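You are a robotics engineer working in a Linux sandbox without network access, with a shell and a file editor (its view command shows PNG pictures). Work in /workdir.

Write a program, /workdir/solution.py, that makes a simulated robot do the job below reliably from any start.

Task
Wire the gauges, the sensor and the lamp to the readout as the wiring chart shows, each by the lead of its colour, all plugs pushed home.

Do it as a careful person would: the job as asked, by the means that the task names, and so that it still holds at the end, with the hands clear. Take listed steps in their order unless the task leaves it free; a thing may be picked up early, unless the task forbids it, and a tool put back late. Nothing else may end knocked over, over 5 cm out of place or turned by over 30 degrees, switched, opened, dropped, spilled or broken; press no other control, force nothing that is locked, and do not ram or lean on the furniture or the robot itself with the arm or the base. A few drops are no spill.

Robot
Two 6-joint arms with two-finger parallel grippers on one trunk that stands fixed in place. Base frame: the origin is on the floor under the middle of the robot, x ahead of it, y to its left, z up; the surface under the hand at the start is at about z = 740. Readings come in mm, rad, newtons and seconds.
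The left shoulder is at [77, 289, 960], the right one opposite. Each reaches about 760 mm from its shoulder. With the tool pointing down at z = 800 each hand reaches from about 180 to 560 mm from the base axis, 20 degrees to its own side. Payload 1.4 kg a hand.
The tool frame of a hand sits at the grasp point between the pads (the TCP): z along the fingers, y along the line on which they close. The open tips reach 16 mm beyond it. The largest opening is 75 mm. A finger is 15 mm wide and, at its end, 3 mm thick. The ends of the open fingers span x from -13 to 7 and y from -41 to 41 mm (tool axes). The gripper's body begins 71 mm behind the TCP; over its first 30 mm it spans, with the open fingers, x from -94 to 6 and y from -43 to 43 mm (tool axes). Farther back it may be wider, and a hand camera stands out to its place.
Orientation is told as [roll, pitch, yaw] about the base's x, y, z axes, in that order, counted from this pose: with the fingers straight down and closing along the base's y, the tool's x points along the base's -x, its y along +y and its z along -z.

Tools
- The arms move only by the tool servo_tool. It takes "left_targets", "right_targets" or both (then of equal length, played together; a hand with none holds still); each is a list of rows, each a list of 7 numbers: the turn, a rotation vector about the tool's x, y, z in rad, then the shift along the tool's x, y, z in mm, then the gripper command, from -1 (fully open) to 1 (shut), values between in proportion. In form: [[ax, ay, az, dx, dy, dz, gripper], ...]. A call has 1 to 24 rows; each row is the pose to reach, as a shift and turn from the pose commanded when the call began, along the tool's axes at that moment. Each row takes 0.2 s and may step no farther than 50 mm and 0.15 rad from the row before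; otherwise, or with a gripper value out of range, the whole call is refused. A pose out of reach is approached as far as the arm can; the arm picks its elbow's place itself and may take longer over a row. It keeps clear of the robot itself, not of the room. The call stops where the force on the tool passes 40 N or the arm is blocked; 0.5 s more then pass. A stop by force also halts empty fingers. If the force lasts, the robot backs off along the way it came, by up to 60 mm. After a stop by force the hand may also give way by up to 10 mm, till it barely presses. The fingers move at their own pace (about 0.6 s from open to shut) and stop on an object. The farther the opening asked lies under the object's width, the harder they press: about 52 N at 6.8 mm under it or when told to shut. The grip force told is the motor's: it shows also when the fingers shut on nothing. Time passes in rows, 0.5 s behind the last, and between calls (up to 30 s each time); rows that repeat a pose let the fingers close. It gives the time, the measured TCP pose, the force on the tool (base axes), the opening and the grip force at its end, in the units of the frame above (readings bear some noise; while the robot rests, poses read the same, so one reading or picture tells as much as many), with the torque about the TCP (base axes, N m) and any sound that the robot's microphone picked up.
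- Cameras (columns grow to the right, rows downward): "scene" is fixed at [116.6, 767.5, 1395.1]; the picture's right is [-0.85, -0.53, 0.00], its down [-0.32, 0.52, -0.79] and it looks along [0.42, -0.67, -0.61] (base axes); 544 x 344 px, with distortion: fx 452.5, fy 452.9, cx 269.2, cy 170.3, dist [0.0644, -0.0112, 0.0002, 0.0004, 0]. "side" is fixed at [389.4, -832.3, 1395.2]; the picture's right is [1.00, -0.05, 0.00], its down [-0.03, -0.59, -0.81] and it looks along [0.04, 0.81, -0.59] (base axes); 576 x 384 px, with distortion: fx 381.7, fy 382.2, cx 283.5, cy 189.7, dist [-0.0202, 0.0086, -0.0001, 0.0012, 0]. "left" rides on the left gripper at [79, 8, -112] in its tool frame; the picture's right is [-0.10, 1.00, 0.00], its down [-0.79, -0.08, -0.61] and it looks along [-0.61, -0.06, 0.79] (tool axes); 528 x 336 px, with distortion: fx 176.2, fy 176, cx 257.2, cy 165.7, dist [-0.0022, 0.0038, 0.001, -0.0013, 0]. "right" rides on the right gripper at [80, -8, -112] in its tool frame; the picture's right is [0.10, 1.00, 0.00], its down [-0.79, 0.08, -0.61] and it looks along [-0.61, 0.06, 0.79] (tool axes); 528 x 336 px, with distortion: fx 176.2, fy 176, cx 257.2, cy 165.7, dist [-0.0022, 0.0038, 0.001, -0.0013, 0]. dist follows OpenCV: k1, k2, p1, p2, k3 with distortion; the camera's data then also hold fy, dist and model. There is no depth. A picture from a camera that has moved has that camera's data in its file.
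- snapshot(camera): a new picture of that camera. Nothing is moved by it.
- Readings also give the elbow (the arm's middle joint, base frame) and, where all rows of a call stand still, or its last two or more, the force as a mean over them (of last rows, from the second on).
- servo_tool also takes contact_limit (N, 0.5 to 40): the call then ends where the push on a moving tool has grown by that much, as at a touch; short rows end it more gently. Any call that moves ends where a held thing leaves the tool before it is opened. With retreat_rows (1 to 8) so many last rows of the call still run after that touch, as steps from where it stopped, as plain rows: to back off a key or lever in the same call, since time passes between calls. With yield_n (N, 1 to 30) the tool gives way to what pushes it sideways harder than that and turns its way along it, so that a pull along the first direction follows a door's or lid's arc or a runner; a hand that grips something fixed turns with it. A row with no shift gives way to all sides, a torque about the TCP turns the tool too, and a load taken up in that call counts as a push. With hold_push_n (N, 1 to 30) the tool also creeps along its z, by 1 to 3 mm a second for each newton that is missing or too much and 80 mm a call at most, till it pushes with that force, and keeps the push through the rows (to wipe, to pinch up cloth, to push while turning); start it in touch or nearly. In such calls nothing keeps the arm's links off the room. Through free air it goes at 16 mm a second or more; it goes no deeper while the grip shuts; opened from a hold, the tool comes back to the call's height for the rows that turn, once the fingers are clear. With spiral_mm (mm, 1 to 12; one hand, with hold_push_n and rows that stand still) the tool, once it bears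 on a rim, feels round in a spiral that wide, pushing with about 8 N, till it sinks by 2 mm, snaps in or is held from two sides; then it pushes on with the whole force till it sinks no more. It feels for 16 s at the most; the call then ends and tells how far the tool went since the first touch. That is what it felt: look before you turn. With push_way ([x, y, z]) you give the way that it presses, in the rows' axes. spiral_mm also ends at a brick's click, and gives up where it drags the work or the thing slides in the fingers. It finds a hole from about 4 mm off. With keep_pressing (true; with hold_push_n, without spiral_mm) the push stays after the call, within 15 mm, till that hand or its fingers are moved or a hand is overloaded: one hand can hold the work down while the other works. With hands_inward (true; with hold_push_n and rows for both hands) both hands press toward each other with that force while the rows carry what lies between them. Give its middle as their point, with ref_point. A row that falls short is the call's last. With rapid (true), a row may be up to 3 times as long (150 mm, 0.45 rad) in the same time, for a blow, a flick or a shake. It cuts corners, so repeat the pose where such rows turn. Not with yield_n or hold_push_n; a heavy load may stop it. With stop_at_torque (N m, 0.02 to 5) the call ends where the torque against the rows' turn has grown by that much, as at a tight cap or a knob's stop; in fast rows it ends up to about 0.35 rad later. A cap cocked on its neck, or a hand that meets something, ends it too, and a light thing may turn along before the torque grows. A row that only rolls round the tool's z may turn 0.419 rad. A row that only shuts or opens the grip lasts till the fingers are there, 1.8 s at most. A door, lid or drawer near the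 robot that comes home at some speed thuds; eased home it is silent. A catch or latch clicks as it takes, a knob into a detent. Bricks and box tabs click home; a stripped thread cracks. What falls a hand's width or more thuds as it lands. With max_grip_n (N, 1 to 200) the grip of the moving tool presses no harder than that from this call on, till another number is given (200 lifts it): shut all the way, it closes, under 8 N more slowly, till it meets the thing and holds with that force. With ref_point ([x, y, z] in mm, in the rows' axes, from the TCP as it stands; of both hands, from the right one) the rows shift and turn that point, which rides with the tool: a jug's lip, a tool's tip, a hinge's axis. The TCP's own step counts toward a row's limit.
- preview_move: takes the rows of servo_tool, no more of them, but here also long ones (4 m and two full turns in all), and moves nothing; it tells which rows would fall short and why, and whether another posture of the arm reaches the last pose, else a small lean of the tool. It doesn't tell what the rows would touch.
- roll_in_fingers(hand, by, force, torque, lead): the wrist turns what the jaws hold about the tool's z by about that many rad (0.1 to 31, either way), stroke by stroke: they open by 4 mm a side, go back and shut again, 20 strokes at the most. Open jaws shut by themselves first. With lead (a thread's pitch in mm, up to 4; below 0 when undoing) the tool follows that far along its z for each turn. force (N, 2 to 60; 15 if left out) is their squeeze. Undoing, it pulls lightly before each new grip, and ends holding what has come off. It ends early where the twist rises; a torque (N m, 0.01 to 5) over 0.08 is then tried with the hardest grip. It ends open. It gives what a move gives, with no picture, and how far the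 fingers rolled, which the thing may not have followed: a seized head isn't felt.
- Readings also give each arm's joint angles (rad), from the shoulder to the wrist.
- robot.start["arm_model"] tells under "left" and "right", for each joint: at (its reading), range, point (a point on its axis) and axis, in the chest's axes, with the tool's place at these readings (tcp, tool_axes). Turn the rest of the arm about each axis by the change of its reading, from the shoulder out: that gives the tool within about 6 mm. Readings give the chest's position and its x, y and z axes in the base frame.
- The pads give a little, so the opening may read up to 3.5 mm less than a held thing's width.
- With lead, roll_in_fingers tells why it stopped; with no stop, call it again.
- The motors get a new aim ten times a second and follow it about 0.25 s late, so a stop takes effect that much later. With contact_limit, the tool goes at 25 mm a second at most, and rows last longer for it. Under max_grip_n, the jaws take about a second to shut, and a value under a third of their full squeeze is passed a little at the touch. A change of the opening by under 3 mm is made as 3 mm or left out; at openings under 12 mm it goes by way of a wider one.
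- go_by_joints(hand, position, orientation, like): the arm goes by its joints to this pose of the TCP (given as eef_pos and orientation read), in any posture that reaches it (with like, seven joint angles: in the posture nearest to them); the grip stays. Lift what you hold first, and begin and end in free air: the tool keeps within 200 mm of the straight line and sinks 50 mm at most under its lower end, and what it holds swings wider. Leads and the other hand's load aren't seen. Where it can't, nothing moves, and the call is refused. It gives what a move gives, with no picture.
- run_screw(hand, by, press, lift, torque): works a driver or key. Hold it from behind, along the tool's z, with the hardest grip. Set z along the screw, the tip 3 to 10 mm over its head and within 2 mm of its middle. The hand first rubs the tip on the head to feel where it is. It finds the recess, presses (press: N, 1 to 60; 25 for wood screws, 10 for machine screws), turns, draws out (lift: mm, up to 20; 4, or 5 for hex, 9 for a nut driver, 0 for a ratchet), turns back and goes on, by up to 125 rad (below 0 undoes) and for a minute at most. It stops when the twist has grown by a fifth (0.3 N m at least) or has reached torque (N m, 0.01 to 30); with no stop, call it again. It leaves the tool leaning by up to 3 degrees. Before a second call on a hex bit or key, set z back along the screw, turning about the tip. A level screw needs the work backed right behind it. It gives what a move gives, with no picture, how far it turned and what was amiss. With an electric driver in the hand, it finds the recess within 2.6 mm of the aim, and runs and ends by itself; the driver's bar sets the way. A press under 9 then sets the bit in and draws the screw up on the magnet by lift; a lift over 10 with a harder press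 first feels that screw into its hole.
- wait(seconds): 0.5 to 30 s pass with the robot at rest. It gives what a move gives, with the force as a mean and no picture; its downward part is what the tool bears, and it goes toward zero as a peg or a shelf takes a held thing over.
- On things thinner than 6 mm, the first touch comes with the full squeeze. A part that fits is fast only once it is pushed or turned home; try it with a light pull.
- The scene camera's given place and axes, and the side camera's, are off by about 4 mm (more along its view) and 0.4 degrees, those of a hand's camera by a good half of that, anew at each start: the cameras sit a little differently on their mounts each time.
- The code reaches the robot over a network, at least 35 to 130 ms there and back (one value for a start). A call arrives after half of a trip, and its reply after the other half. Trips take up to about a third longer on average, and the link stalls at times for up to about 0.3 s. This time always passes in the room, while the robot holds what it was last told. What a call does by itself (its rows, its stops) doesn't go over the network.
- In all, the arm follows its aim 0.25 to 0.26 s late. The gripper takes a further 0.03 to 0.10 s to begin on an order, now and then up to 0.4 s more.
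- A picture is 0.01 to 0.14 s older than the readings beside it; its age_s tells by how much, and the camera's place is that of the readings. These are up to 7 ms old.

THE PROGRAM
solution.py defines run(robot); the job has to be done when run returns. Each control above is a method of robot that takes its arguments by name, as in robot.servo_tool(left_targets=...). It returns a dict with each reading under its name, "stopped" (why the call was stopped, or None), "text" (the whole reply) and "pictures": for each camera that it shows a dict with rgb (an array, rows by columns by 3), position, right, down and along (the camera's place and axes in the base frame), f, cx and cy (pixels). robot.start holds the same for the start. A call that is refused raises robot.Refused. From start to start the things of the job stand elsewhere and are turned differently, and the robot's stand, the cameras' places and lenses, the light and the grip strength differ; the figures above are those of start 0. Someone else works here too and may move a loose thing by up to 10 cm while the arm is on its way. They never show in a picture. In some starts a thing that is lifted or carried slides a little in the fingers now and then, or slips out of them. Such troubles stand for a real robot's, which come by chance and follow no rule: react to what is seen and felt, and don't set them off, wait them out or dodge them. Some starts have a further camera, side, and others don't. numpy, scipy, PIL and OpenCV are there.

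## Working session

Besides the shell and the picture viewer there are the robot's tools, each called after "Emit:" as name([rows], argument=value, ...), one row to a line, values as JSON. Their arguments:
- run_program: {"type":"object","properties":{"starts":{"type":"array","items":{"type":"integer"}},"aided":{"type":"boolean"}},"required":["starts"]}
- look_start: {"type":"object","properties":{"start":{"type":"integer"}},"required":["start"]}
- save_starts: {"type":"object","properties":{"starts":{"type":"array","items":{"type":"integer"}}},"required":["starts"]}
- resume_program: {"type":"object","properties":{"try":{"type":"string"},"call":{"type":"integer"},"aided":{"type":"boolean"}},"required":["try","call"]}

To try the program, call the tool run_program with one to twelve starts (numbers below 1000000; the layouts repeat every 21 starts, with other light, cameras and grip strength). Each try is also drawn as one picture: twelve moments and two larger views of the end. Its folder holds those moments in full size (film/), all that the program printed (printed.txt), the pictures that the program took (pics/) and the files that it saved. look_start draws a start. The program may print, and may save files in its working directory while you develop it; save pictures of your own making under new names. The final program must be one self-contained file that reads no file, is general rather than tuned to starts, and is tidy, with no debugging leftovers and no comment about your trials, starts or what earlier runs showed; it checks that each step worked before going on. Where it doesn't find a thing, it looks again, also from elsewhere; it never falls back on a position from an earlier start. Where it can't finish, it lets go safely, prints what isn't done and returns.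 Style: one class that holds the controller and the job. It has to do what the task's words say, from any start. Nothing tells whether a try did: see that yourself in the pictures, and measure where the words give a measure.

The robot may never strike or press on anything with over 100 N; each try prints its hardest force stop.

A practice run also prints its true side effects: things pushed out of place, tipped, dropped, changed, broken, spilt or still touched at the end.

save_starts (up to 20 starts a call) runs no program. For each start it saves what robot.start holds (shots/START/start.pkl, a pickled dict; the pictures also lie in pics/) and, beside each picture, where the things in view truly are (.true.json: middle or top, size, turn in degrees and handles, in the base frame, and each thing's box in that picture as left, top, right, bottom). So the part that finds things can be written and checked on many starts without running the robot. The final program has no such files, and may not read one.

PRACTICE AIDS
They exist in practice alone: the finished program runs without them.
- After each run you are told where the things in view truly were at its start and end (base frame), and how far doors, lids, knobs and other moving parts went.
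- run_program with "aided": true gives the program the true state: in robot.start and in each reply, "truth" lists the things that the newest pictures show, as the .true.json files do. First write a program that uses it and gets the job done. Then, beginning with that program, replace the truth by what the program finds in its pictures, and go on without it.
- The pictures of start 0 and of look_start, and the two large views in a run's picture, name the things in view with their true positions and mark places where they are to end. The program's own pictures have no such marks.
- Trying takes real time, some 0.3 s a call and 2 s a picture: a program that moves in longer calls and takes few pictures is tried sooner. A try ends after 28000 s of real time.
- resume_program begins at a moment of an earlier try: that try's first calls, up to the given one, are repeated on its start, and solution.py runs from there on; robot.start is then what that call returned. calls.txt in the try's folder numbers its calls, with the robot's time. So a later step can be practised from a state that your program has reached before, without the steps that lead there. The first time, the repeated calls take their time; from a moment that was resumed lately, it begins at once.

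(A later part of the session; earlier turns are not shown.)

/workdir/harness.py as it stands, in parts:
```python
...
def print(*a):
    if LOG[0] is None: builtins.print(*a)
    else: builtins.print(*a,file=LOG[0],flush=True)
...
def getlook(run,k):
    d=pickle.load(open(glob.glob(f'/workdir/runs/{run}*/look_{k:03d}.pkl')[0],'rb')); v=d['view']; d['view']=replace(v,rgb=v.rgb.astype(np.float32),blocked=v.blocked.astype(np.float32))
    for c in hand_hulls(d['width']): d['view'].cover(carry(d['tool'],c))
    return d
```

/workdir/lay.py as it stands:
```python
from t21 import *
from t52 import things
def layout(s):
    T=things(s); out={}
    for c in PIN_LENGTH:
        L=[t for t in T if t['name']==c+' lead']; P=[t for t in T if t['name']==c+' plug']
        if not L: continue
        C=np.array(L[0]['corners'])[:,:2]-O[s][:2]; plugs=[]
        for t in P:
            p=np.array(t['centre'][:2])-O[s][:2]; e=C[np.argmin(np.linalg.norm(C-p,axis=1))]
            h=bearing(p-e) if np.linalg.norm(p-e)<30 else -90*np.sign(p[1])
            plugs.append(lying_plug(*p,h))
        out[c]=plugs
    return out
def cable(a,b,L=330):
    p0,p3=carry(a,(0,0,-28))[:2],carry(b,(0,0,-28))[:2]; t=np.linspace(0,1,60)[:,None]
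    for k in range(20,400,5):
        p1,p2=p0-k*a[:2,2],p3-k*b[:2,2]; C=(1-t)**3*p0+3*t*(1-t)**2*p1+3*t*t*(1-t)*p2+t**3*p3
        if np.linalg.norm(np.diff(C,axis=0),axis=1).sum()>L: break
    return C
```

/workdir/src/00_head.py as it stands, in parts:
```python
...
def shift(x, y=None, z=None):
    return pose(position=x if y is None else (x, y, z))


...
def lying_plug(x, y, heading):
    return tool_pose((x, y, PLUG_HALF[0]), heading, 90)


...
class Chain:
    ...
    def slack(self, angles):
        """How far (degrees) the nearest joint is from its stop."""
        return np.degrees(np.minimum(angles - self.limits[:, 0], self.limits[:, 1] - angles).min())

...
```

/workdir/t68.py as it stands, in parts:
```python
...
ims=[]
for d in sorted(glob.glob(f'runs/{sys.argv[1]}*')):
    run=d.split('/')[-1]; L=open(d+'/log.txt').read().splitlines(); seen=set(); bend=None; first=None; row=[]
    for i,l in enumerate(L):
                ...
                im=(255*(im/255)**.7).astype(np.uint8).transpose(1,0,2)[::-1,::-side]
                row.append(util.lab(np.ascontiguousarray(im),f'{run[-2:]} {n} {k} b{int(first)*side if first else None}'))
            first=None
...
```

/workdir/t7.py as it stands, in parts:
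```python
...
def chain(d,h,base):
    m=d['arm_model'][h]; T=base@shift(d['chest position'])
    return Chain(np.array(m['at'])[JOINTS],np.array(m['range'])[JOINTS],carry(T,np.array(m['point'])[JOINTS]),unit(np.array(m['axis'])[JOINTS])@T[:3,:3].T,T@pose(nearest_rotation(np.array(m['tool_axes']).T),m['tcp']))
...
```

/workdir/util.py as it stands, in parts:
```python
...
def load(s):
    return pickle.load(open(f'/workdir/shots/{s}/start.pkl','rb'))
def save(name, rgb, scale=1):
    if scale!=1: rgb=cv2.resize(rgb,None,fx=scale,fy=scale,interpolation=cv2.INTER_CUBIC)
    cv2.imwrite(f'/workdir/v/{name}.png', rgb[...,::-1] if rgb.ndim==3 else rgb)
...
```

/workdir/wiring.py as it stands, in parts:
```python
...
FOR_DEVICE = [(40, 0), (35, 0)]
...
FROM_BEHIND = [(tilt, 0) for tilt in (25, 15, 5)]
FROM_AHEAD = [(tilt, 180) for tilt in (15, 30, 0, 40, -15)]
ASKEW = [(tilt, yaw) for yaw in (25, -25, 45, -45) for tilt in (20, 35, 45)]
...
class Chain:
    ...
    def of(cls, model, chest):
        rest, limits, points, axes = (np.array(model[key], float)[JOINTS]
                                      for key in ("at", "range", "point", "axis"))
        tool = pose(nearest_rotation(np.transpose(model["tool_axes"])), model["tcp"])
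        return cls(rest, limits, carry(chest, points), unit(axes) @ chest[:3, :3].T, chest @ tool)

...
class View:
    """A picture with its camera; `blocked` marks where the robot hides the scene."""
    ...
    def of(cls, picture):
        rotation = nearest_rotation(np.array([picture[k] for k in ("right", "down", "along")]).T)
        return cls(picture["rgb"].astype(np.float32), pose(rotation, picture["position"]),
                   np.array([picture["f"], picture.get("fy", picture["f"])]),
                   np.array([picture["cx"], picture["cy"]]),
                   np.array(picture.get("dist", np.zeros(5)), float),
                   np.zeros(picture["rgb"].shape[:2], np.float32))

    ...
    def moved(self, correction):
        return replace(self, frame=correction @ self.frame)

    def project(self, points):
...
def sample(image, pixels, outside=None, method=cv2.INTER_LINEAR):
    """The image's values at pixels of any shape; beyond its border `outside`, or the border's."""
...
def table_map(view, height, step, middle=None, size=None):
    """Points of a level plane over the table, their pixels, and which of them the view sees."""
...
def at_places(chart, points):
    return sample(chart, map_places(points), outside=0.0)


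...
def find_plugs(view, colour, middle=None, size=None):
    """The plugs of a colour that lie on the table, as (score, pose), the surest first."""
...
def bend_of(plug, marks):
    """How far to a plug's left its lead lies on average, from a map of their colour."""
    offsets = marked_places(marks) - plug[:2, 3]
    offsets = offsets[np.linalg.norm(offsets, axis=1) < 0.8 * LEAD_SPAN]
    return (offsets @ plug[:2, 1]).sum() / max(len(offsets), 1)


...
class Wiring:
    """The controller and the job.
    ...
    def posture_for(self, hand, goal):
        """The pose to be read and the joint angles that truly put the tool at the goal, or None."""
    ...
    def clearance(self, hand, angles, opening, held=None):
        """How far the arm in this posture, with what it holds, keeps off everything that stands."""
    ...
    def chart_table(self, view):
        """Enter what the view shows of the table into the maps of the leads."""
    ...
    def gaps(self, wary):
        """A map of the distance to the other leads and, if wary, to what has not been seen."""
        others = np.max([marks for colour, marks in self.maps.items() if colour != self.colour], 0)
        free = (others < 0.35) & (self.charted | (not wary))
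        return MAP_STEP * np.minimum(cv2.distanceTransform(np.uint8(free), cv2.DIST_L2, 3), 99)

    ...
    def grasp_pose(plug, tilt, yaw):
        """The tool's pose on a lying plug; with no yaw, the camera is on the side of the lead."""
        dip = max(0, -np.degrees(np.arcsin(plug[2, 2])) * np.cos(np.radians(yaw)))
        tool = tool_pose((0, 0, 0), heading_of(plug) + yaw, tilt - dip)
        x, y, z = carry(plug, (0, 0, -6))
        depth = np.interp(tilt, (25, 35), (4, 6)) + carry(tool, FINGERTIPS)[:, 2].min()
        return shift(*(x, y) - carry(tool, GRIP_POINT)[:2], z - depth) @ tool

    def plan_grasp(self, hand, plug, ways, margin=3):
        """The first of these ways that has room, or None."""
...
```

View /workdir/v/a.png

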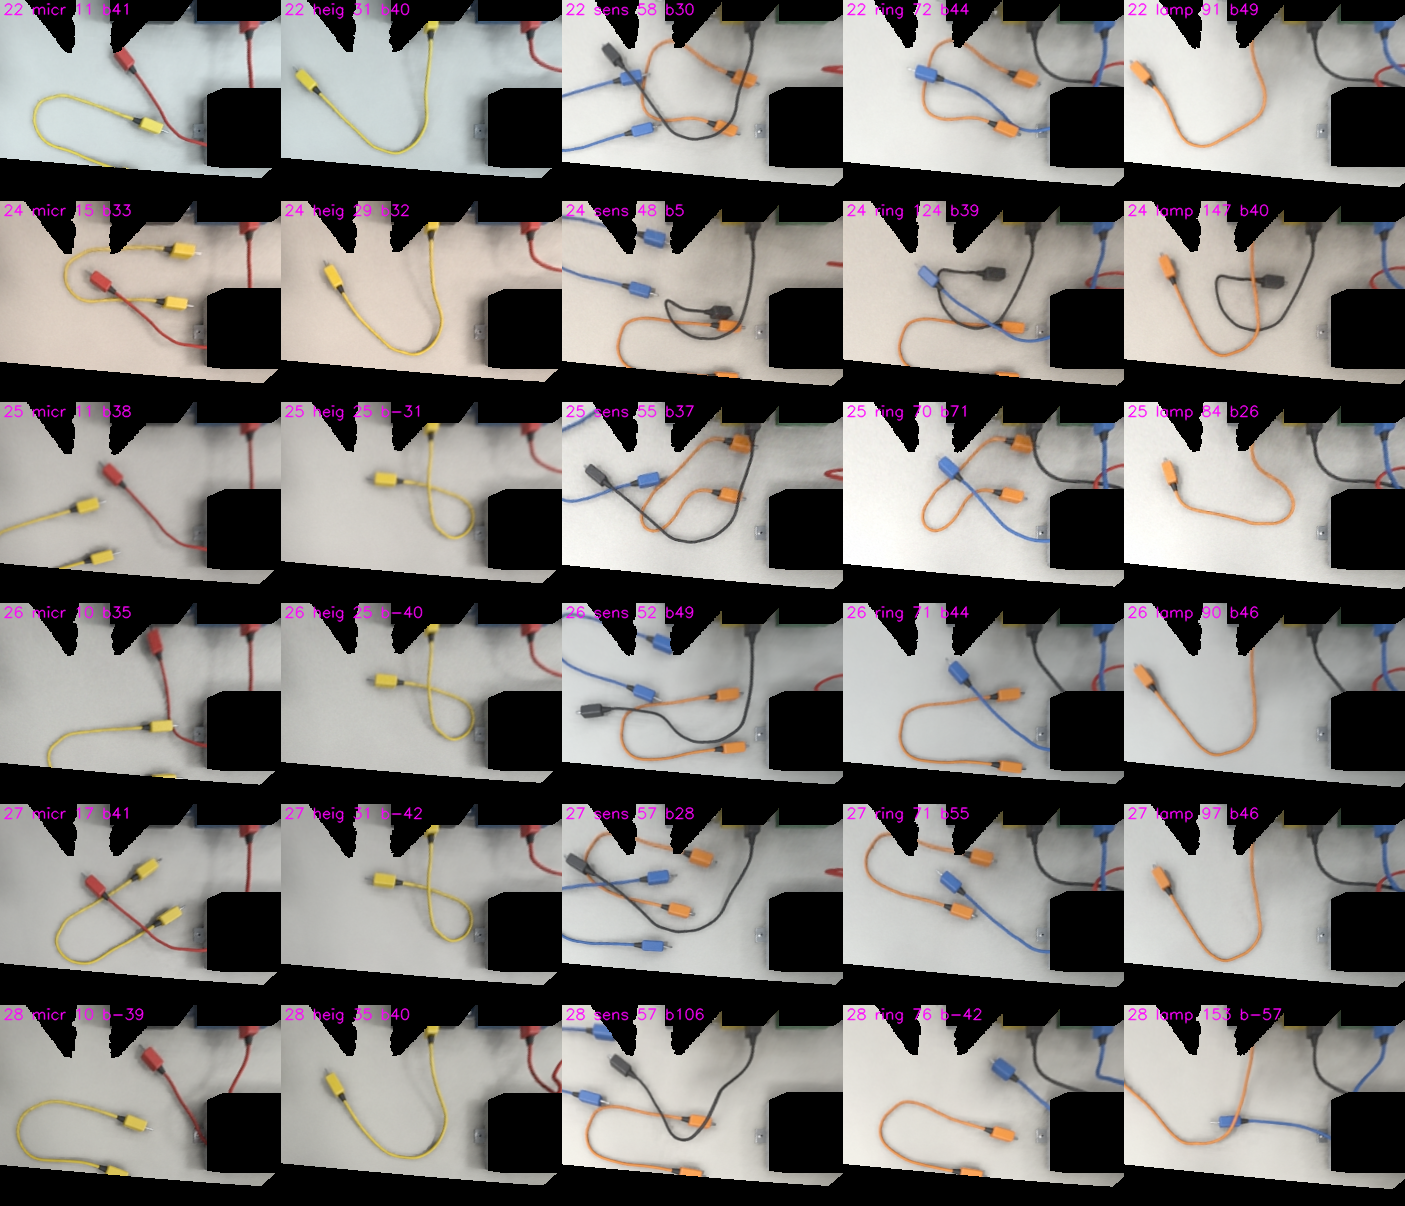

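View /workdir/v/b.png

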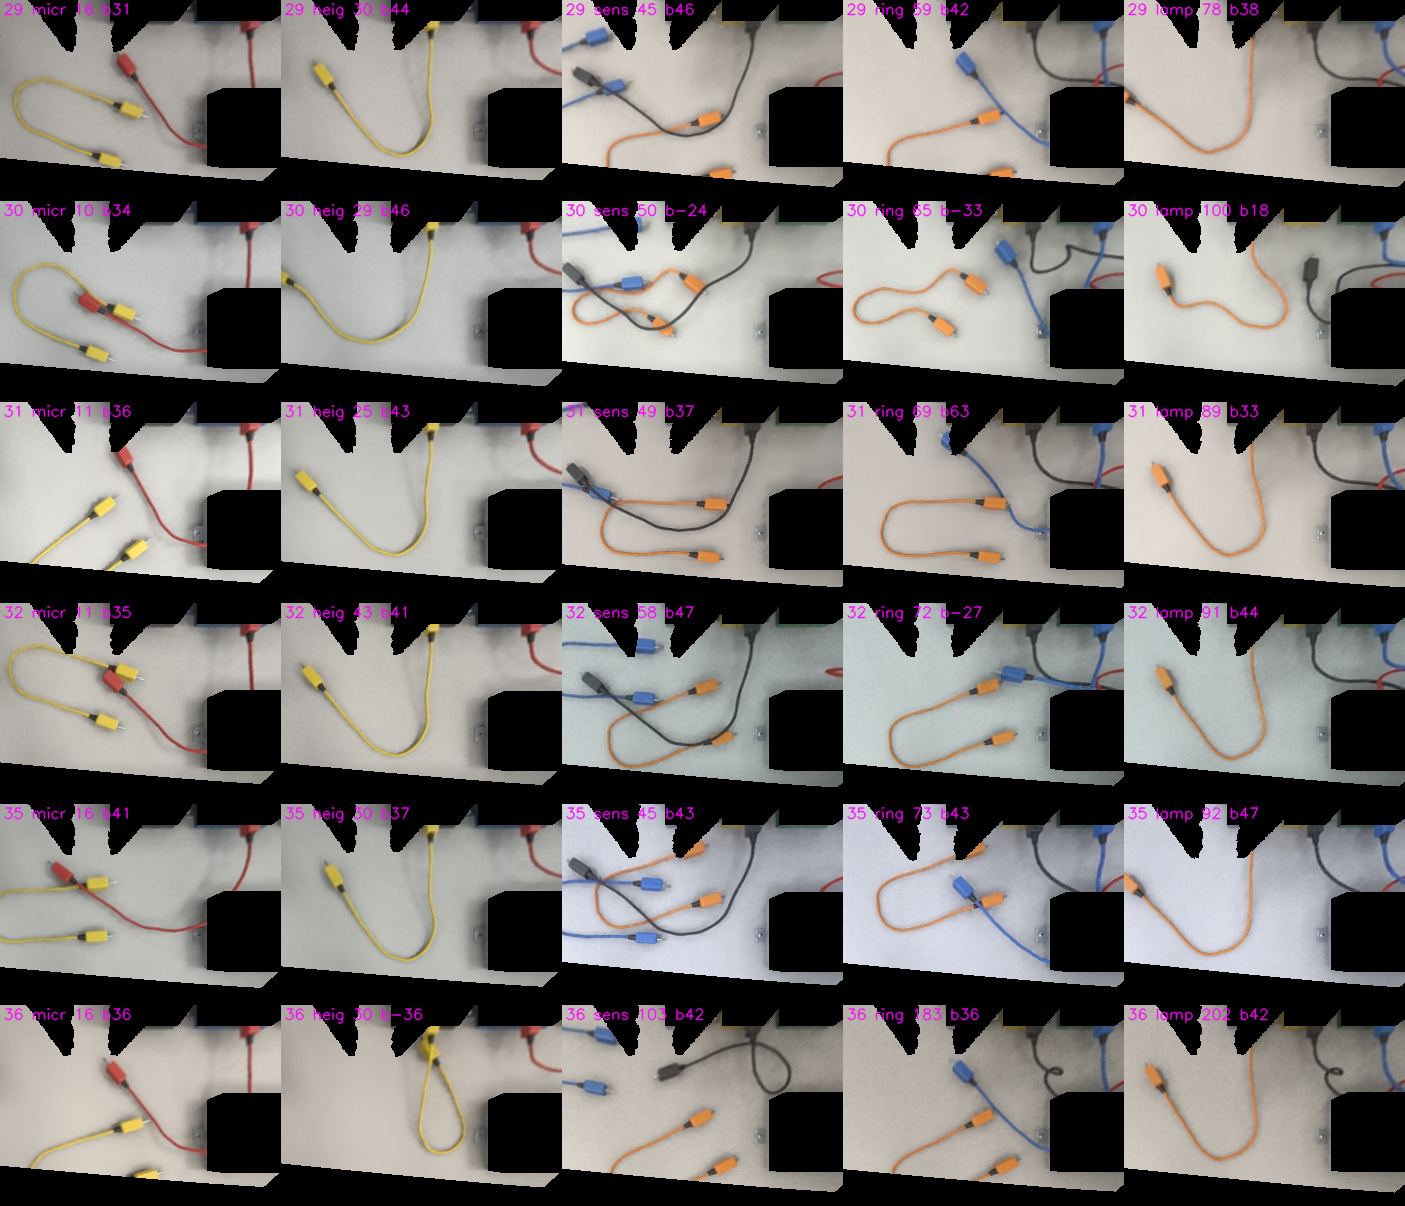

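```bash
cd /workdir; cat > t69.py <<'E'
import sys; from harness import *; import util
ims=[]
for d in sorted(glob.glob(f'runs/{sys.argv[1]}*')):
    run=d.split('/')[-1]; L=[l.strip() for l in open(d+'/log.txt')]; start=0; seen=set()
    for i,l in enumerate(L):
        if l.startswith('DONE'):
            n=l[5:9]
            if n in('micr','heig','sens','ring','lamp') and n not in seen:
                seen.add(n); seg=[m for m in L[start:i] if m.startswith(('survey','PICK','PINCH','closed','Trying'))]
                side=1 if n in('micr','heig') else -1
                b=[int(m.split()[-1])*side for m in seg if m.startswith('closed')]
                if min(b)<0 or any(m.startswith('PINCH') for m in seg):
                    print(run[-2:],n,' | '.join(re.sub(r' t \d.*|closed roll.*bend|Trying again: the','',m)[:60] for m in seg))
                    for k in [int(m.split()[1]) for m in seg if m.startswith('survey')][:4]:
                        D=getlook(run,k); v=D['view']
                        grid,pix,sn=table_map(v,5,2,np.array([110,side*290.]),np.array([215,190.]))
                        im=sample(v.rgb,pix)*sn[...,None]
                        im=(255*(im/255)**.7).astype(np.uint8).transpose(1,0,2)[::-1,::-side]
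                        ims.append(util.lab(np.ascontiguousarray(im),f'{run[-2:]} {n} {k}'))
            start=i
util.save('a',util.grid(ims,8))
E
python t69.py 037
```

```text
22 sens survey 38 0.85 [ 322. -259.] h108; | survey 39 0.81 [ 397. -244.] h90; 0.77 [ 320. -259.] h87; | PINCH len 86 at [ 338. -342.] h100 (44, -118) |  fingers missed the black lead. | survey 42 | survey 43 0.81 [ 249. -333.] h180; | survey 44 | survey 45 0.59 [ 246. -329.] h-153; | survey 46 | PICK [ 249. -333.] h180 (30, 180) |  -30 | PICK [ 120. -420.] h59 (40, 0) |  0
24 sens survey 36 | survey 37 0.88 [ 218. -353.] h99; 0.78 [ 297. -338.] h114; | PINCH len 37 at [ 230. -388.] h90 (44, -135) | survey 41 0.85 [  35. -402.] h-123; 0.79 [ 102. -258.] h-48; | PICK [  35. -402.] h-123 (35, 0) |  -5
24 ring survey 48 0.84 [  29. -182.] h99; | PICK [  29. -182.] h99 (47, 0) |  black plug is not where it was. | survey 50 0.89 [  28. -182.] h96; | PICK [  28. -182.] h96 (47, 0) |  -16 | PICK [  45. -370.] h-79 (47, 0) |  black plug is not where it was. | survey 57 0.77 [  46. -317.] h-36; | PICK [  46. -317.] h-36 (47, 0) |  black plug is not where it was. | survey 59 0.80 [  46. -317.] h-39; | PICK [  46. -317.] h-39 (25, 0) |  black plug is not where it was. | survey 61 0.82 [  46. -317.] h-36; | PICK [  46. -317.] h-36 (25, 0) |  black plug is not where it was. | survey 63 0.55 [ 173. -100.] h-132; | PINCH len 92 at [  88. -135.] h30 (20, 0) |  fingers missed the black lead. | survey 66 | survey 67 0.54 [  43. -316.] h-123; | PICK [  43. -316.] h-123 (20, 25) |  black plug is not where it was. | survey 69 0.58 [  42. -314.] h-111; 0.55 [ 210. -114.] h-27; | PICK [  42. -314.] h-111 (20, 25) |  black plug is not where it was. | survey 71 0.53 [ 205. -112.] h-36; | PINCH len 110 at [ 108. -162.] h20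 (20, 0) |  fingers missed the black lead. | survey 74 0.54 [  43. -315.] h-123; 0.50 [ 209. -115.] h-27; | PINCH len 71 at [ -28. -315.] h-90 (20, 0) | survey 78 0.78 [  93. -202.] h63; | PICK [  93. -202.] h63 (47, 0) |  black plug is not where it was. | survey 80 0.81 [  93. -201.] h66; | PICK [  93. -201.] h66 (47, 0) |  black plug is not where it was. | survey 82 0.76 [  91. -200.] h60; | PICK [  91. -200.] h60 (25, 0) |  39 | PICK [  45. -420.] h-101 (47, 0) |  black plug is not where it was. | survey 89 | survey 90 0.80 [  55. -317.] h-21; | PICK [  55. -317.] h-21 (47, 0) |  black plug is not where it was. | survey 92 0.79 [  56. -317.] h-21; | PICK [  56. -317.] h-21 (25, 0) |  black plug is not where it was. | survey 94 0.80 [  54. -317.] h-21; | PICK [  54. -317.] h-21 (25, 0) |  black plug is not where it was. | survey 96 | survey 97 | survey 98 0.80 [  55. -312.] h-39; | PICK [  55. -312.] h-39 (25, 0) |  65 | PICK [ 220. -345.] h-11 (47, 0) |  black plug is not where it was. | survey 105 0.61 [ 204. -293.] h27; | PICK [ 204. -293.] h27 (47, 0) | re is no room round the black plug. | survey 108 0.81 [ 203. -295.] h33; | PINCH len 96 at [ 122. -332.] h-40 (20, 0) | survey 112 0.89 [  79. -291.] h96; 0.82 [ 140. -279.] h105; | PICK [  79. -291.] h96 (25, 0) |  -39 | PICK [ 120. -345.] h-28 (40, 0) |  0
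25 heig survey 18 0.97 [ 40. 290.] h-78; 0.97 [-37. 268.] h-75; | PICK [ 40. 290.] h-78 (40, 0) |  -31
26 heig survey 17 0.94 [  5. 185.] h-96; | survey 18 0.96 [  5. 183.] h-93; 0.94 [-70. 172.] h-84; | PICK [  5. 185.] h-96 (40, 0) |  -40
27 heig survey 24 0.97 [ 28. 166.] h-60; 0.95 [ 98. 201.] h-63; | PICK [ 98. 201.] h-63 (40, 0) |  -42
28 micr survey 3 0.96 [143. 352.] h-84; 0.96 [ 65. 337.] h-84; | PICK [143. 352.] h-84 (40, 0) |  -39
28 ring survey 64 0.96 [  56. -380.] h105; 0.89 [ 156. -359.] h96; | PICK [ 156. -359.] h96 (15, 0) |  42 | PICK [ 120. -295.] h-31 (40, 0) |  0
28 lamp survey 76 0.94 [  99. -180.] h-54; | PICK [  99. -180.] h-54 (15, 180) | re is no room round the blue plug. | PICK [  96. -178.] h-47 (25, 0) |  57 | PICK [  95. -270.] h-42 (47, 0) | re is no room round the blue plug. | PICK [  85. -241.] h-68 (25, 0) |  0 | PICK [  95. -320.] h-65 (47, 0) |  blue plug is not where it was. | survey 90 0.93 [  99. -227.] h-66; | PICK [  99. -227.] h-66 (25, 0) |  22 | PICK [  70. -220.] h-19 (47, 0) |  blue plug is not where it was. | PICK [  74. -223.] h-57 (25, 0) |  0 | PICK [  70. -170.] h-12 (47, 0) | re is no room round the blue plug. | PICK [  90. -173.] h-32 (25, 0) |  0 | PICK [ 120. -320.] h-50 (47, 0) |  blue plug is not where it was. | survey 109 0.92 [  98. -231.] h-63; | PICK [  98. -231.] h-63 (25, 0) |  26 | PICK [ 120. -270.] h-43 (47, 0) | re is no room round the blue plug. | PICK [ 107. -231.] h-54 (25, 0) |  0 | PICK [  70. -270.] h-42 (47, 0) | re is no room round the blue plug. | PICK [  65. -252.] h-76 (25, 0) |  0 | PICK [  70. -220.] h-19 (47, 0) | re is no room round the blue plug. | PICK [  74. -219.] h-54 (25, 0) |  0 | PICK [  70. -170.] h-12 (47, 0) | re is no room round the blue plug. | PICK [  91. -172.] h-33 (25, 0) |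  0 | PICK [ 145. -320.] h-34 (47, 0) |  blue plug is not where it was. | survey 140 0.93 [ 109. -220.] h-54; | PICK [ 109. -220.] h-54 (25, 0) |  29 | survey 146 0.95 [  17. -180.] h96; 0.69 [ -58. -229.] h96; | PICK [ -58. -229.] h96 (40, 0) |  -51
30 sens survey 36 | survey 37 0.88 [ 379. -260.] h60; 0.72 [ 308. -228.] h54; | PICK [ 379. -260.] h60 (45, -25) |  24 | PICK [ 220. -320.] h1 (40, 0) |  black plug is not where it was. | PICK [ 220. -307.] h75 (40, 0) |  0
30 ring survey 57 0.95 [  73. -317.] h87; | survey 58 0.97 [  73. -316.] h87; 0.96 [ 160. -317.] h81; | PICK [ 160. -317.] h81 (40, 0) |  33
31 sens survey 32 | survey 33 0.87 [ 321. -322.] h123; 0.77 [ 247. -351.] h102; | PINCH len 46 at [ 342. -362.] h110 (44, -135) |  black lead has slipped out. | survey 37 0.89 [  57. -259.] h-93; 0.87 [ 110. -389.] h-114; | PICK [ 110. -389.] h-114 (15, 0) |  -37 | PICK [ 220. -345.] h-27 (40, 0) |  0
32 ring survey 65 0.95 [  53. -299.] h90; 0.65 [ 132. -297.] h84; | PICK [ 132. -297.] h84 (40, 0) |  27
36 heig survey 23 0.97 [ 15. 224.] h-75; 0.50 [-62. 201.] h-75; | PICK [ 15. 224.] h-75 (40, 0) |  -36
36 sens survey 91 0.77 [ 319. -280.] h120; | survey 92 0.91 [ 249. -316.] h123; 0.85 [ 320. -277.] h129; | PINCH len 61 at [ 280. -368.] h110 (44, -135) | survey 96 0.82 [  99. -401.] h-114; 0.79 [ 124. -274.] h-21; | PICK [ 124. -274.] h-21 (40, 0) |  -42
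```

View /workdir/v/a.png

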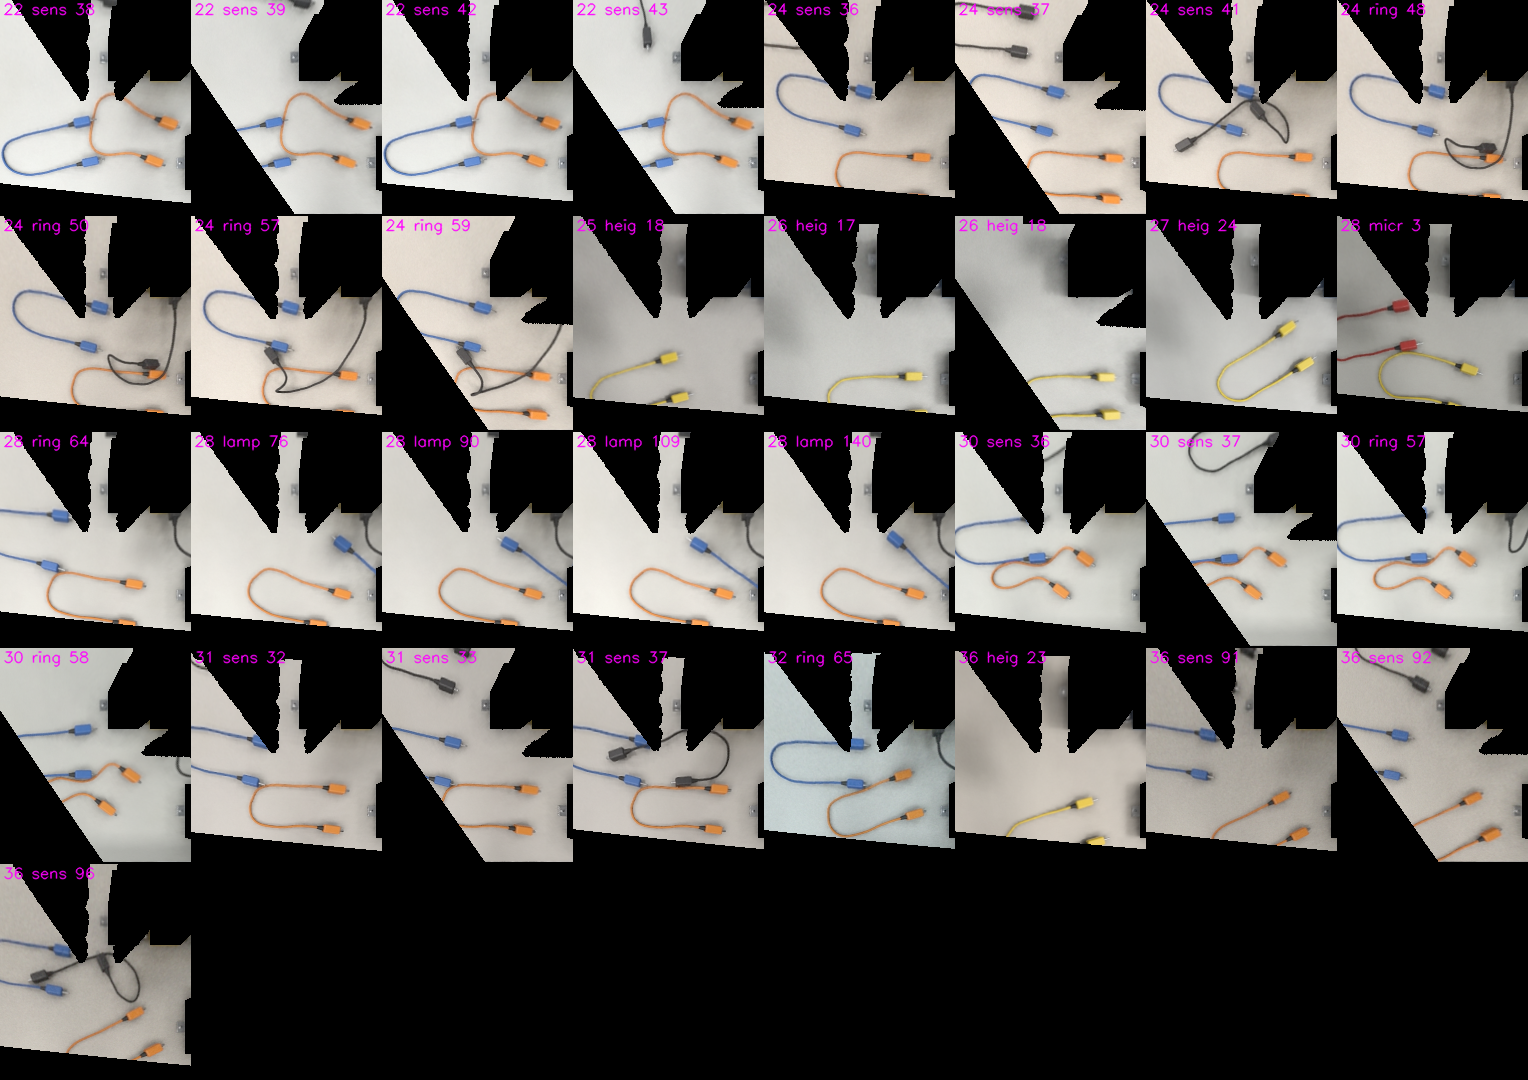

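```bash
cd /workdir; cat mock.py | head -90; cat > t70.py <<'E'
import sys; from harness import *
def job(run):
    f=sorted(glob.glob(f'runs/{run}*/state_micrometer_done.pkl'))[0]
    j=Wiring.__new__(Wiring); j.__dict__.update(pickle.load(open(f,'rb'))); return j
if __name__=='__main__':
  for run,hand,p in (('037_start25','left',(-37,268,-75)),('037_start26','left',(-70,172,-84)),('037_start27','left',(28,166,-60)),('037_start28','left',(65,337,-84)),('037_start36','left',(-62,201,-75)),('037_start28','right',(56,-380,105)),('037_start30','right',(73,-316,87)),('037_start32','right',(53,-299,90)),('037_start30','right',(308,-228,54))):
    j=job(run); plug=lying_plug(*p)
    print(run,p,[j.plan_grasp(hand,plug,w,8 if w is ASKEW else 3) for w in (FOR_DEVICE,FROM_BEHIND,FROM_AHEAD,ASKEW)])
    for w in ((40,0),(25,0),(5,0),(15,180),(40,25),(40,-25)):
        t=j.grasp_pose(plug,*w); out=[]
        for z in (0,45,90):
            q=j.posture_for(hand,shift(0,0,z)@t)
            out.append(None if q is None else (round(j.chain[hand].slack(q[1])),round(j.clearance(hand,q[1],30))))
        print('    ',w,out)
E
python t70.py
```

```text
"""Kinematic dry run of the planning, no physics or pictures."""
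import sys,time
from lay import *
import wiring
class Mock(Wiring):
    def __init__(s,n,seed):
        st=pickle.load(open(f'shots/{n}/start.pkl','rb')); s.dice=np.random.default_rng(seed); s.n=n
        s.to_bench=shift(-O[n][0],-O[n][1],-740)
        chest=s.to_bench@pose(np.transpose(st["chest axes"]),st["chest position"])
        s.chain={h:Chain.of(st['arm_model'][h],chest) for h in HANDS}
        s.q={h:np.array(st[f'{h}_joint angles'])[JOINTS] for h in HANDS}
        s.z={h:s.dice.standard_normal(18)*(seed>0)*np.r_[np.ones(12),np.ones(6)*.3] for h in HANDS}
        s.aim={h:s.read(h) for h in HANDS}; s.opening=dict.fromkeys(HANDS,75.); s.held=dict.fromkeys(HANDS); s.seated={}
        s.maps={c:np.zeros(MAP_SHAPE,np.float32) for c in PIN_LENGTH}; s.charted=np.ones(MAP_SHAPE,bool)
        s.tether=None; s.loose=[]; s.rests=[]; s.heard=set(); s.L=layout(n); s.log=[]; s.rows=0; s.w=15.5; s.robot=s; s.low=99
        for c,P in s.L.items():
            if len(P)==1: P.append(P[0]@shift(0,-75,0))
            s.draw(c)
    def draw(s,c):
        s.maps[c][:]=0
        if len(s.L[c])==2: cv2.polylines(s.maps[c],[map_places(cable(*s.L[c])).round().astype(np.int32)],False,1.,2)
        for p in s.L[c]: cv2.line(s.maps[c],*map_places(carry(p,[(0,0,12),(0,0,-12)])).astype(int).tolist(),1.,6)
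    def wait(s,**k): return None
    def angles(s,h): return s.q[h]
    def read(s,h): return s.chain[h].links(s.q[h])[0]
    def width(s,h): return s.w
    def error(s,h,q): return s.error_causes(h,q)@s.z[h],None
    def look(s,h): pass
    def servo(s,h,poses,pressing=False,**k):
        for p in poses:
            q=s.chain[h].solve(p,s.q[h]); s.rows+=1
            if q is None: s.log.append('UNREACH'); s.aim[h]=s.read(h); return False
            if np.abs(q-s.q[h]).max()>.5: s.log.append('JUMP%.1f'%np.abs(q-s.q[h]).max())
            s.q[h]=q; c=s.clearance(h,q,s.opening[h] or 16)
            if c<-2: s.log.append('HIT%.0f@%s'%(c,inspect.stack(0)[2].function+str(inspect.stack(0)[2].lineno)))
        s.aim[h]=s.read(h); return True
    def survey(s,hand,first):
        for x,y,z,hh,t in np.roll(VIEWPOINTS,-first,0):
            goal=tool_pose((x,SIDE[hand]*y,z),SIDE[hand]*hh,t)
            if s.room(hand,[goal],30)<5: s.log.append(f'noview{x},{y}'); continue
            s.opening[hand]=30; s.travel(hand,goal); s.loose=list(s.L[s.colour]); s.draw(s.colour); yield
    def pick(s,hand,plug,way):
        s.log.append('pick%d/%d'%way); s.opening[hand]=opening_for(way); tool=s.grasp_pose(plug,*way)
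        s.travel(hand,shift(0,0,HOVER)@tool); s.glide(hand,tool); s.opening[hand]=0; s.w=15.5; s.lift(hand,inverse(tool)@plug)
        if s.dice.random()<FORCE and not s.rests: s.log.append('(bad)'); return False
        return True
    def note(s,r): pass
    def inspect(s):
        for hand in HANDS: s.log.append('check%d'%len(list(s.tour(hand,CHECKPOINTS)))); s.park(hand)
    def pinch(s,hand,spot,length,way):
        s.log.append('PINCH%d/%d,d%.0f'%(*way,length)); s.opening[hand]=opening_for(way); tool=s.grasp_pose(spot,*way)
        s.travel(hand,shift(0,0,HOVER)@tool); s.glide(hand,tool); s.opening[hand]=0; s.w=4
        ahead=lying_plug(*tool[:2,3],heading_of(tool)-180*(abs(way[1])>90)); s.lift(hand,inverse(tool)@ahead@shift(0,0,min(length,130))); return False
    def hoist(s,hand,place):
        super().hoist(hand,place); t=s.where(hand); b=t[:2,3]-80*(t@s.held[hand])[:2,2]; sd=SIDE[hand]
        b=b+(-10,-sd*60)+s.dice.normal(0,20,2); s.B=lying_plug(*b,sd*s.dice.uniform(20,88))
        if VERB: s.log.append('B'+lie(s.B))
    def put_down(s,hand):
        super().put_down(hand); p=s.rests[-1]; s.log.append('rest(%d,%d,h%d)'%(*p[:2,3],heading_of(p))); s.L[s.colour]=[p]+([s.B] if s.tether is None else [])
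    def line_up(s,hand,socket):
        s.glide(hand,s.pin_goal(hand,socket,(0,0,-14))); return True
    def seat(s,hand,socket,*a):
        s.glide(hand,s.pin_goal(hand,socket,(0,0,PIN_LENGTH[s.colour]))); s.L[s.colour]=[s.B] if s.tether is None else []; s.draw(s.colour); s.log.append(f'[{s.target[:4]}'+(' %.0f]'%heading_of(socket) if s.target in READOUT_SOCKETS else ']')); return True
VERB=False; FORCE=float(sys.argv[3]) if len(sys.argv)>3 else 0
if __name__=='__main__':
  for n in eval(sys.argv[1]):
    for seed in eval(sys.argv[2]):
        m=Mock(n,seed); wiring.print=lambda t: m.log.append('<'+t.replace('Trying again: ','')+'>'); t0=time.time(); m.wire()
        out=[]
        for l in m.log:
            if not out or out[-1]!=l: out.append(l)
        builtins.print(n,seed,'%.0fs'%(time.time()-t0),m.rows,' '.join(out).replace('pick40/0 ','').replace('pick47/0 ','').replace('<All plugs are home.>','OK'),flush=True)
037_start25 (-37, 268, -75) [(40, 0), (25, 0), (-15, 180), (20, 25)]
     (40, 0) [(26, 22), (28, 67), (33, 91)]
     (25, 0) [(31, 27), (34, 72), (39, 104)]
     (5, 0) [(43, 27), (46, 72), (46, 113)]
     (15, 180) [None, None, None]
     (40, 25) [(14, 22), (16, 32), (22, 33)]
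     (40, -25) [(19, 22), (19, 67), (19, 112)]
037_start26 (-70, 172, -84) [(40, 0), (25, 0), None, (20, 25)]
     (40, 0) [(37, 22), (39, 64), (43, 86)]
     (25, 0) [(46, 27), (48, 65), (53, 86)]
     (5, 0) [(59, 27), (50, 58), (40, 85)]
     (15, 180) [None, None, None]
     (40, 25) [(27, 22), (29, 63), (33, 67)]
     (40, -25) [(29, 22), (29, 58), (29, 81)]
037_start27 (28, 166, -60) [(40, 0), (25, 0), None, (20, 25)]
     (40, 0) [(50, 22), (51, 49), (55, 74)]
     (25, 0) [(63, 27), (64, 49), (55, 75)]
     (5, 0) [(47, 15), (39, 45), (31, 73)]
     (15, 180) [None, None, None]
     (40, 25) [(43, 22), (44, 44), (47, 70)]
     (40, -25) [(49, 22), (49, 55), (49, 78)]
037_start28 (65, 337, -84) [(40, 0), (25, 0), (15, 180), (20, 25)]
     (40, 0) [(11, 22), (11, 67), (11, 112)]
     (25, 0) [(21, 27), (21, 72), (21, 117)]
     (5, 0) [(31, 27), (31, 72), (31, 97)]
     (15, 180) [(29, 27), (29, 72), (29, 107)]
     (40, 25) [(43, 22), (43, 67), (43, 112)]
     (40, -25) [None, None, None]
037_start36 (-62, 201, -75) [(40, 0), (25, 0), (-15, 180), (20, 25)]
     (40, 0) [(31, 22), (33, 67), (38, 107)]
     (25, 0) [(38, 27), (41, 72), (46, 108)]
     (5, 0) [(51, 27), (54, 72), (44, 106)]
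     (15, 180) [None, None, None]
     (40, 25) [(20, 22), (23, 65), (27, 66)]
     (40, -25) [(22, 22), (22, 67), (22, 105)]
037_start28 (56, -380, 105) [None, None, (15, 180), (20, -25)]
     (40, 0) [None, None, None]
     (25, 0) [None, None, None]
     (5, 0) [None, None, None]
     (15, 180) [(61, 27), (56, 72), (46, 117)]
     (40, 25) [None, None, None]
     (40, -25) [(2, 22), (2, 67), (2, 112)]
037_start30 (73, -316, 87) [(40, 0), (25, 0), (15, 180), (20, -25)]
     (40, 0) [(13, 22), (13, 67), (13, 96)]
     (25, 0) [(24, 27), (24, 72), (24, 80)]
     (5, 0) [(36, 27), (36, 43), (36, 68)]
     (15, 180) [(23, 27), (23, 55), (23, 84)]
     (40, 25) [None, None, None]
     (40, -25) [(38, 22), (41, 67), (45, 99)]
037_start32 (53, -299, 90) [(40, 0), (25, 0), (15, 180), (20, -25)]
     (40, 0) [(4, 22), (4, 67), (4, 104)]
     (25, 0) [(16, 27), (16, 72), (16, 96)]
     (5, 0) [(29, 27), (29, 55), (29, 84)]
     (15, 180) [(31, 27), (31, 63), (31, 94)]
     (40, 25) [None, None, None]
     (40, -25) [(35, 22), (35, 67), (35, 105)]
037_start30 (308, -228, 54) [None, None, None, None]
     (40, 0) [(58, -1), (58, -1), (56, -1)]
     (25, 0) [(46, -24), (39, -24), (29, -24)]
     (5, 0) [None, None, None]
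     (15, 180) [None, None, None]
     (40, 25) [(36, -7), (29, -7), (19, -7)]
     (40, -25) [(66, -19), (71, -13), (73, -11)]
```

```bash
cd /workdir; cat > t71.py <<'E'
from t70 import *; import util
ims=[]
for run,ks in (('037_start25',[18]),('037_start26',[17,18]),('037_start27',[24]),('037_start28',[3]),('037_start36',[23]),('037_start30',[57,58]),('037_start32',[65])):
    j=job(run); j.maps={c:np.zeros(MAP_SHAPE,np.float32) for c in PIN_LENGTH}; j.charted[:]=False
    for k in ks:
        D=getlook(run,k); j.colour=D['colour']; v=D['view']; j.chart_table(v); P=find_plugs(v,j.colour)
    g=j.gaps(0); side=SIDE[D['hand']]
    print(run,[(lie(p),round(float(at_places(g,p[:3,3]))),round(side*bend_of(p,j.maps[j.colour]))) for c,p in P])
    col={'red':(255,0,0),'orange':(255,128,0),'yellow':(255,255,0),'blue':(0,80,255),'black':(255,255,255)}
    im=np.zeros((*MAP_SHAPE,3))+40*j.charted[...,None]
    for c,m in j.maps.items(): im[m>.35]=col[c]
    im=im[240:] if side>0 else im[:241][::-1]
    ims.append(util.lab(cv2.resize(im[:,:160].astype(np.uint8).transpose(1,0,2)[::-1,::-1].copy(),None,fx=1.6,fy=1.6,interpolation=0),run[-2:]))
util.save('a',util.grid(ims,4))
E
python t71.py
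```

```text
037_start25 [('[ 40. 290.] h-78', 68, -29), ('[-37. 268.] h-75', 10, 52)]
037_start26 [('[  5. 183.] h-93', 49, -38), ('[-70. 172.] h-84', 13, 43)]
037_start27 [('[ 28. 166.] h-60', 10, 39), ('[ 98. 201.] h-63', 67, -42)]
037_start28 [('[143. 352.] h-84', 84, -39), ('[ 65. 337.] h-84', 7, 40)]
037_start36 [('[ 15. 224.] h-75', 69, -21), ('[-62. 201.] h-75', 10, 59)]
037_start30 [('[  73. -316.] h87', 12, 48), ('[ 160. -317.] h81', 84, -33)]
037_start32 [('[  53. -299.] h90', 15, 44), ('[ 132. -297.] h84', 88, -28)]
```

View /workdir/v/a.png

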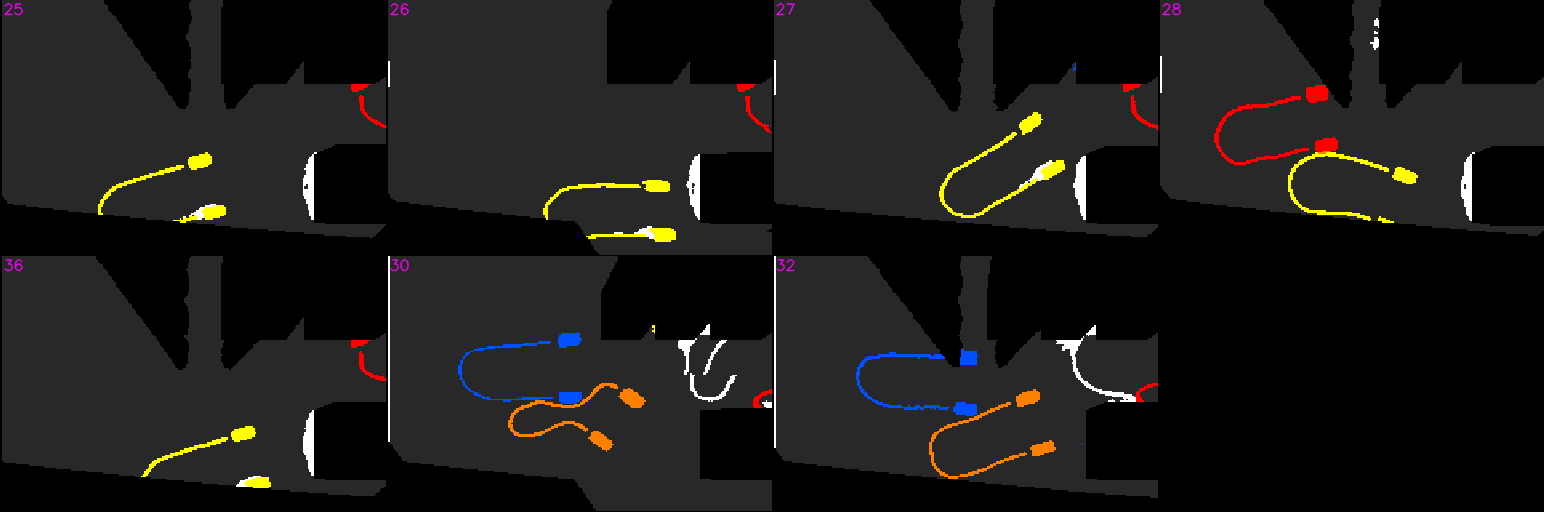

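```bash
cd /workdir; cat > t72.py <<'E'
from harness import *; import util
O=pickle.load(open('O.pkl','rb')); ims=[]
for n in range(21):
    st=pickle.load(open(f'shots/{n}/start.pkl','rb')); cam='side' if 'side' in st['pictures'] else 'scene'
    v=View.of(st['pictures'][cam]).moved(shift(-O[n][0],-O[n][1],-740))
    xs,ys=np.meshgrid(np.arange(-105,480,2.5),np.arange(-600,-60,2.5)); g=np.stack([xs,ys,0*xs+3],-1)
    im=sample(v.rgb,v.project(g)); ims.append(util.lab(np.ascontiguousarray(im.astype(np.uint8).transpose(1,0,2)[::-1]),f'{n} {cam}'))
util.save('a',util.grid(ims,7))
E
python t72.py
```

```text
(no output)
```

View /workdir/v/a.png

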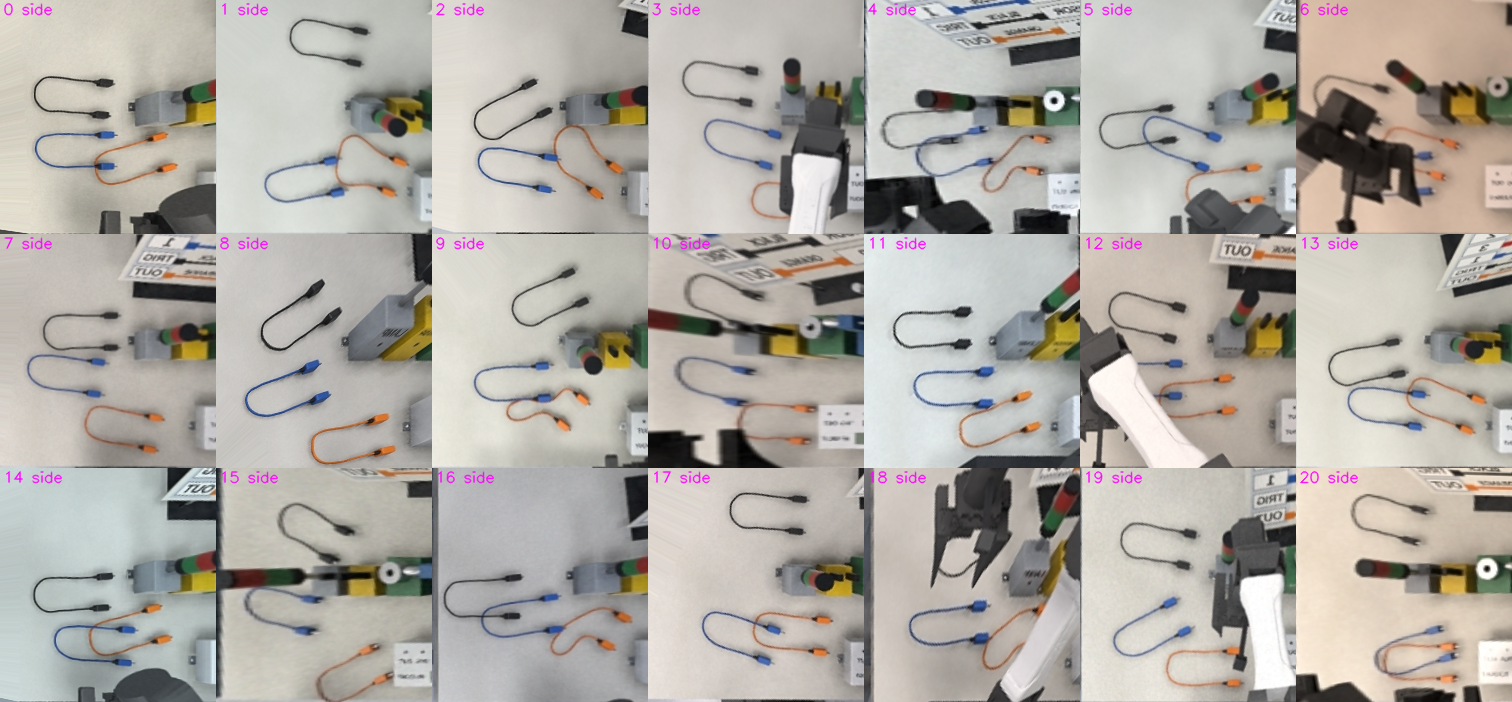

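```bash
cd /workdir; for f in runs/03[3-7]*/log.txt; do awk -v f=${f:5:11} '/PINCH/{p=$0;k=1} /PICK/{p=$0; k=($0 ~ /, -?(25|45)\)/)?2:0} k&&/grip w/{printf "%s %s %s\n",f,p,$0} k==2&&/^  (held|check)/{print "      ",$0}' $f; done | cut -c1-140 | head -60
```

```text
035_start10   PINCH [ 320. -322.] h123 at [ 340. -352.] h100 (44, -118)   grip w 2.7
035_start9/   PICK [ 378. -260.] h60 (45, -25) t 434.9   grip w 15.0
         held 54 True w 15.0 [-2.3 16.1] a-46 T-e [0.9 0.7 2.6] tilt 90/88
035_start9/   PINCH [ 113. -132.] h174 at [  78. -150.] h30 (20, 0)   grip w 2.4
037_start22   PINCH len 86 at [ 338. -342.] h100 (44, -118)   grip w 1.4
037_start24   PINCH len 37 at [ 230. -388.] h90 (44, -135)   grip w 2.5
037_start24   PINCH len 92 at [  88. -135.] h30 (20, 0)   grip w 1.3
037_start24   PINCH len 110 at [ 108. -162.] h20 (20, 0)   grip w 1.3
037_start24   PINCH len 71 at [ -28. -315.] h-90 (20, 0)   grip w 1.7
037_start24   PINCH len 96 at [ 122. -332.] h-40 (20, 0)   grip w 2.7
037_start24   PINCH len 87 at [ -10. -290.] h-60 (20, 0)   grip w 2.3
037_start24   PINCH len 183 at [  48. -198.] h30 (20, 0)   grip w 2.7
037_start27   PICK [202. 352.] h-107 (35, 45) t 25.9   grip w 15.0
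         held 9 True w 15.0 [-4.2 16.1] a-55 T-e [ 0.2 -6.8  8.9] tilt 90/90
037_start28   PINCH len 46 at [  82. -225.] h-50 (20, 0)   grip w 2.6
037_start29   PICK [219. 319.] h-99 (35, 25) t 18.6   grip w 15.0
         held 8 True w 15.0 [-4.4 16.3] a-56 T-e [ 0.6 -4.6  8.7] tilt 90/89
037_start30   PICK [ 379. -260.] h60 (45, -25) t 320.6   grip w 15.0
         held 41 True w 15.0 [-3.8 17.4] a-46 T-e [ 0.7 -0.4 -0.9] tilt 90/89
037_start30   PINCH len 40 at [  88. -150.] h-30 (20, 0)   grip w 3.1
037_start31   PINCH len 46 at [ 342. -362.] h110 (44, -135)   grip w 1.7
037_start31   PICK [ 134. -257.] h-54 (45, 25) t 622.0   grip w 15.2
         held 74 True w 15.2 [-3.2 16.5] a-45 T-e [0.7 0.5 4.6] tilt 90/90
037_start36   PICK [200. 305.] h-99 (35, 45) t 18.9   grip w 15.3
         held 8 True w 15.1 [-4.3 16.6] a-57 T-e [-0.1  3.   6.3] tilt 93/88
037_start36   PICK [127. 199.] h45 (20, -45) t 237.2   grip w 15.5
         held 34 True w 15.7 [-5.1 15.9] a-72 T-e [5.  5.6 8.6] tilt 85/89
037_start36   PINCH len 61 at [ 280. -368.] h110 (44, -135)   grip w 2.2
037_start36   PICK [ 159. -327.] h-81 (20, 25) t 1095.9   grip w 14.8
         held 161 True w 14.8 [-1.4 26.6] a-69 T-e [-2.7  4.6  5.3] tilt 90/90
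```

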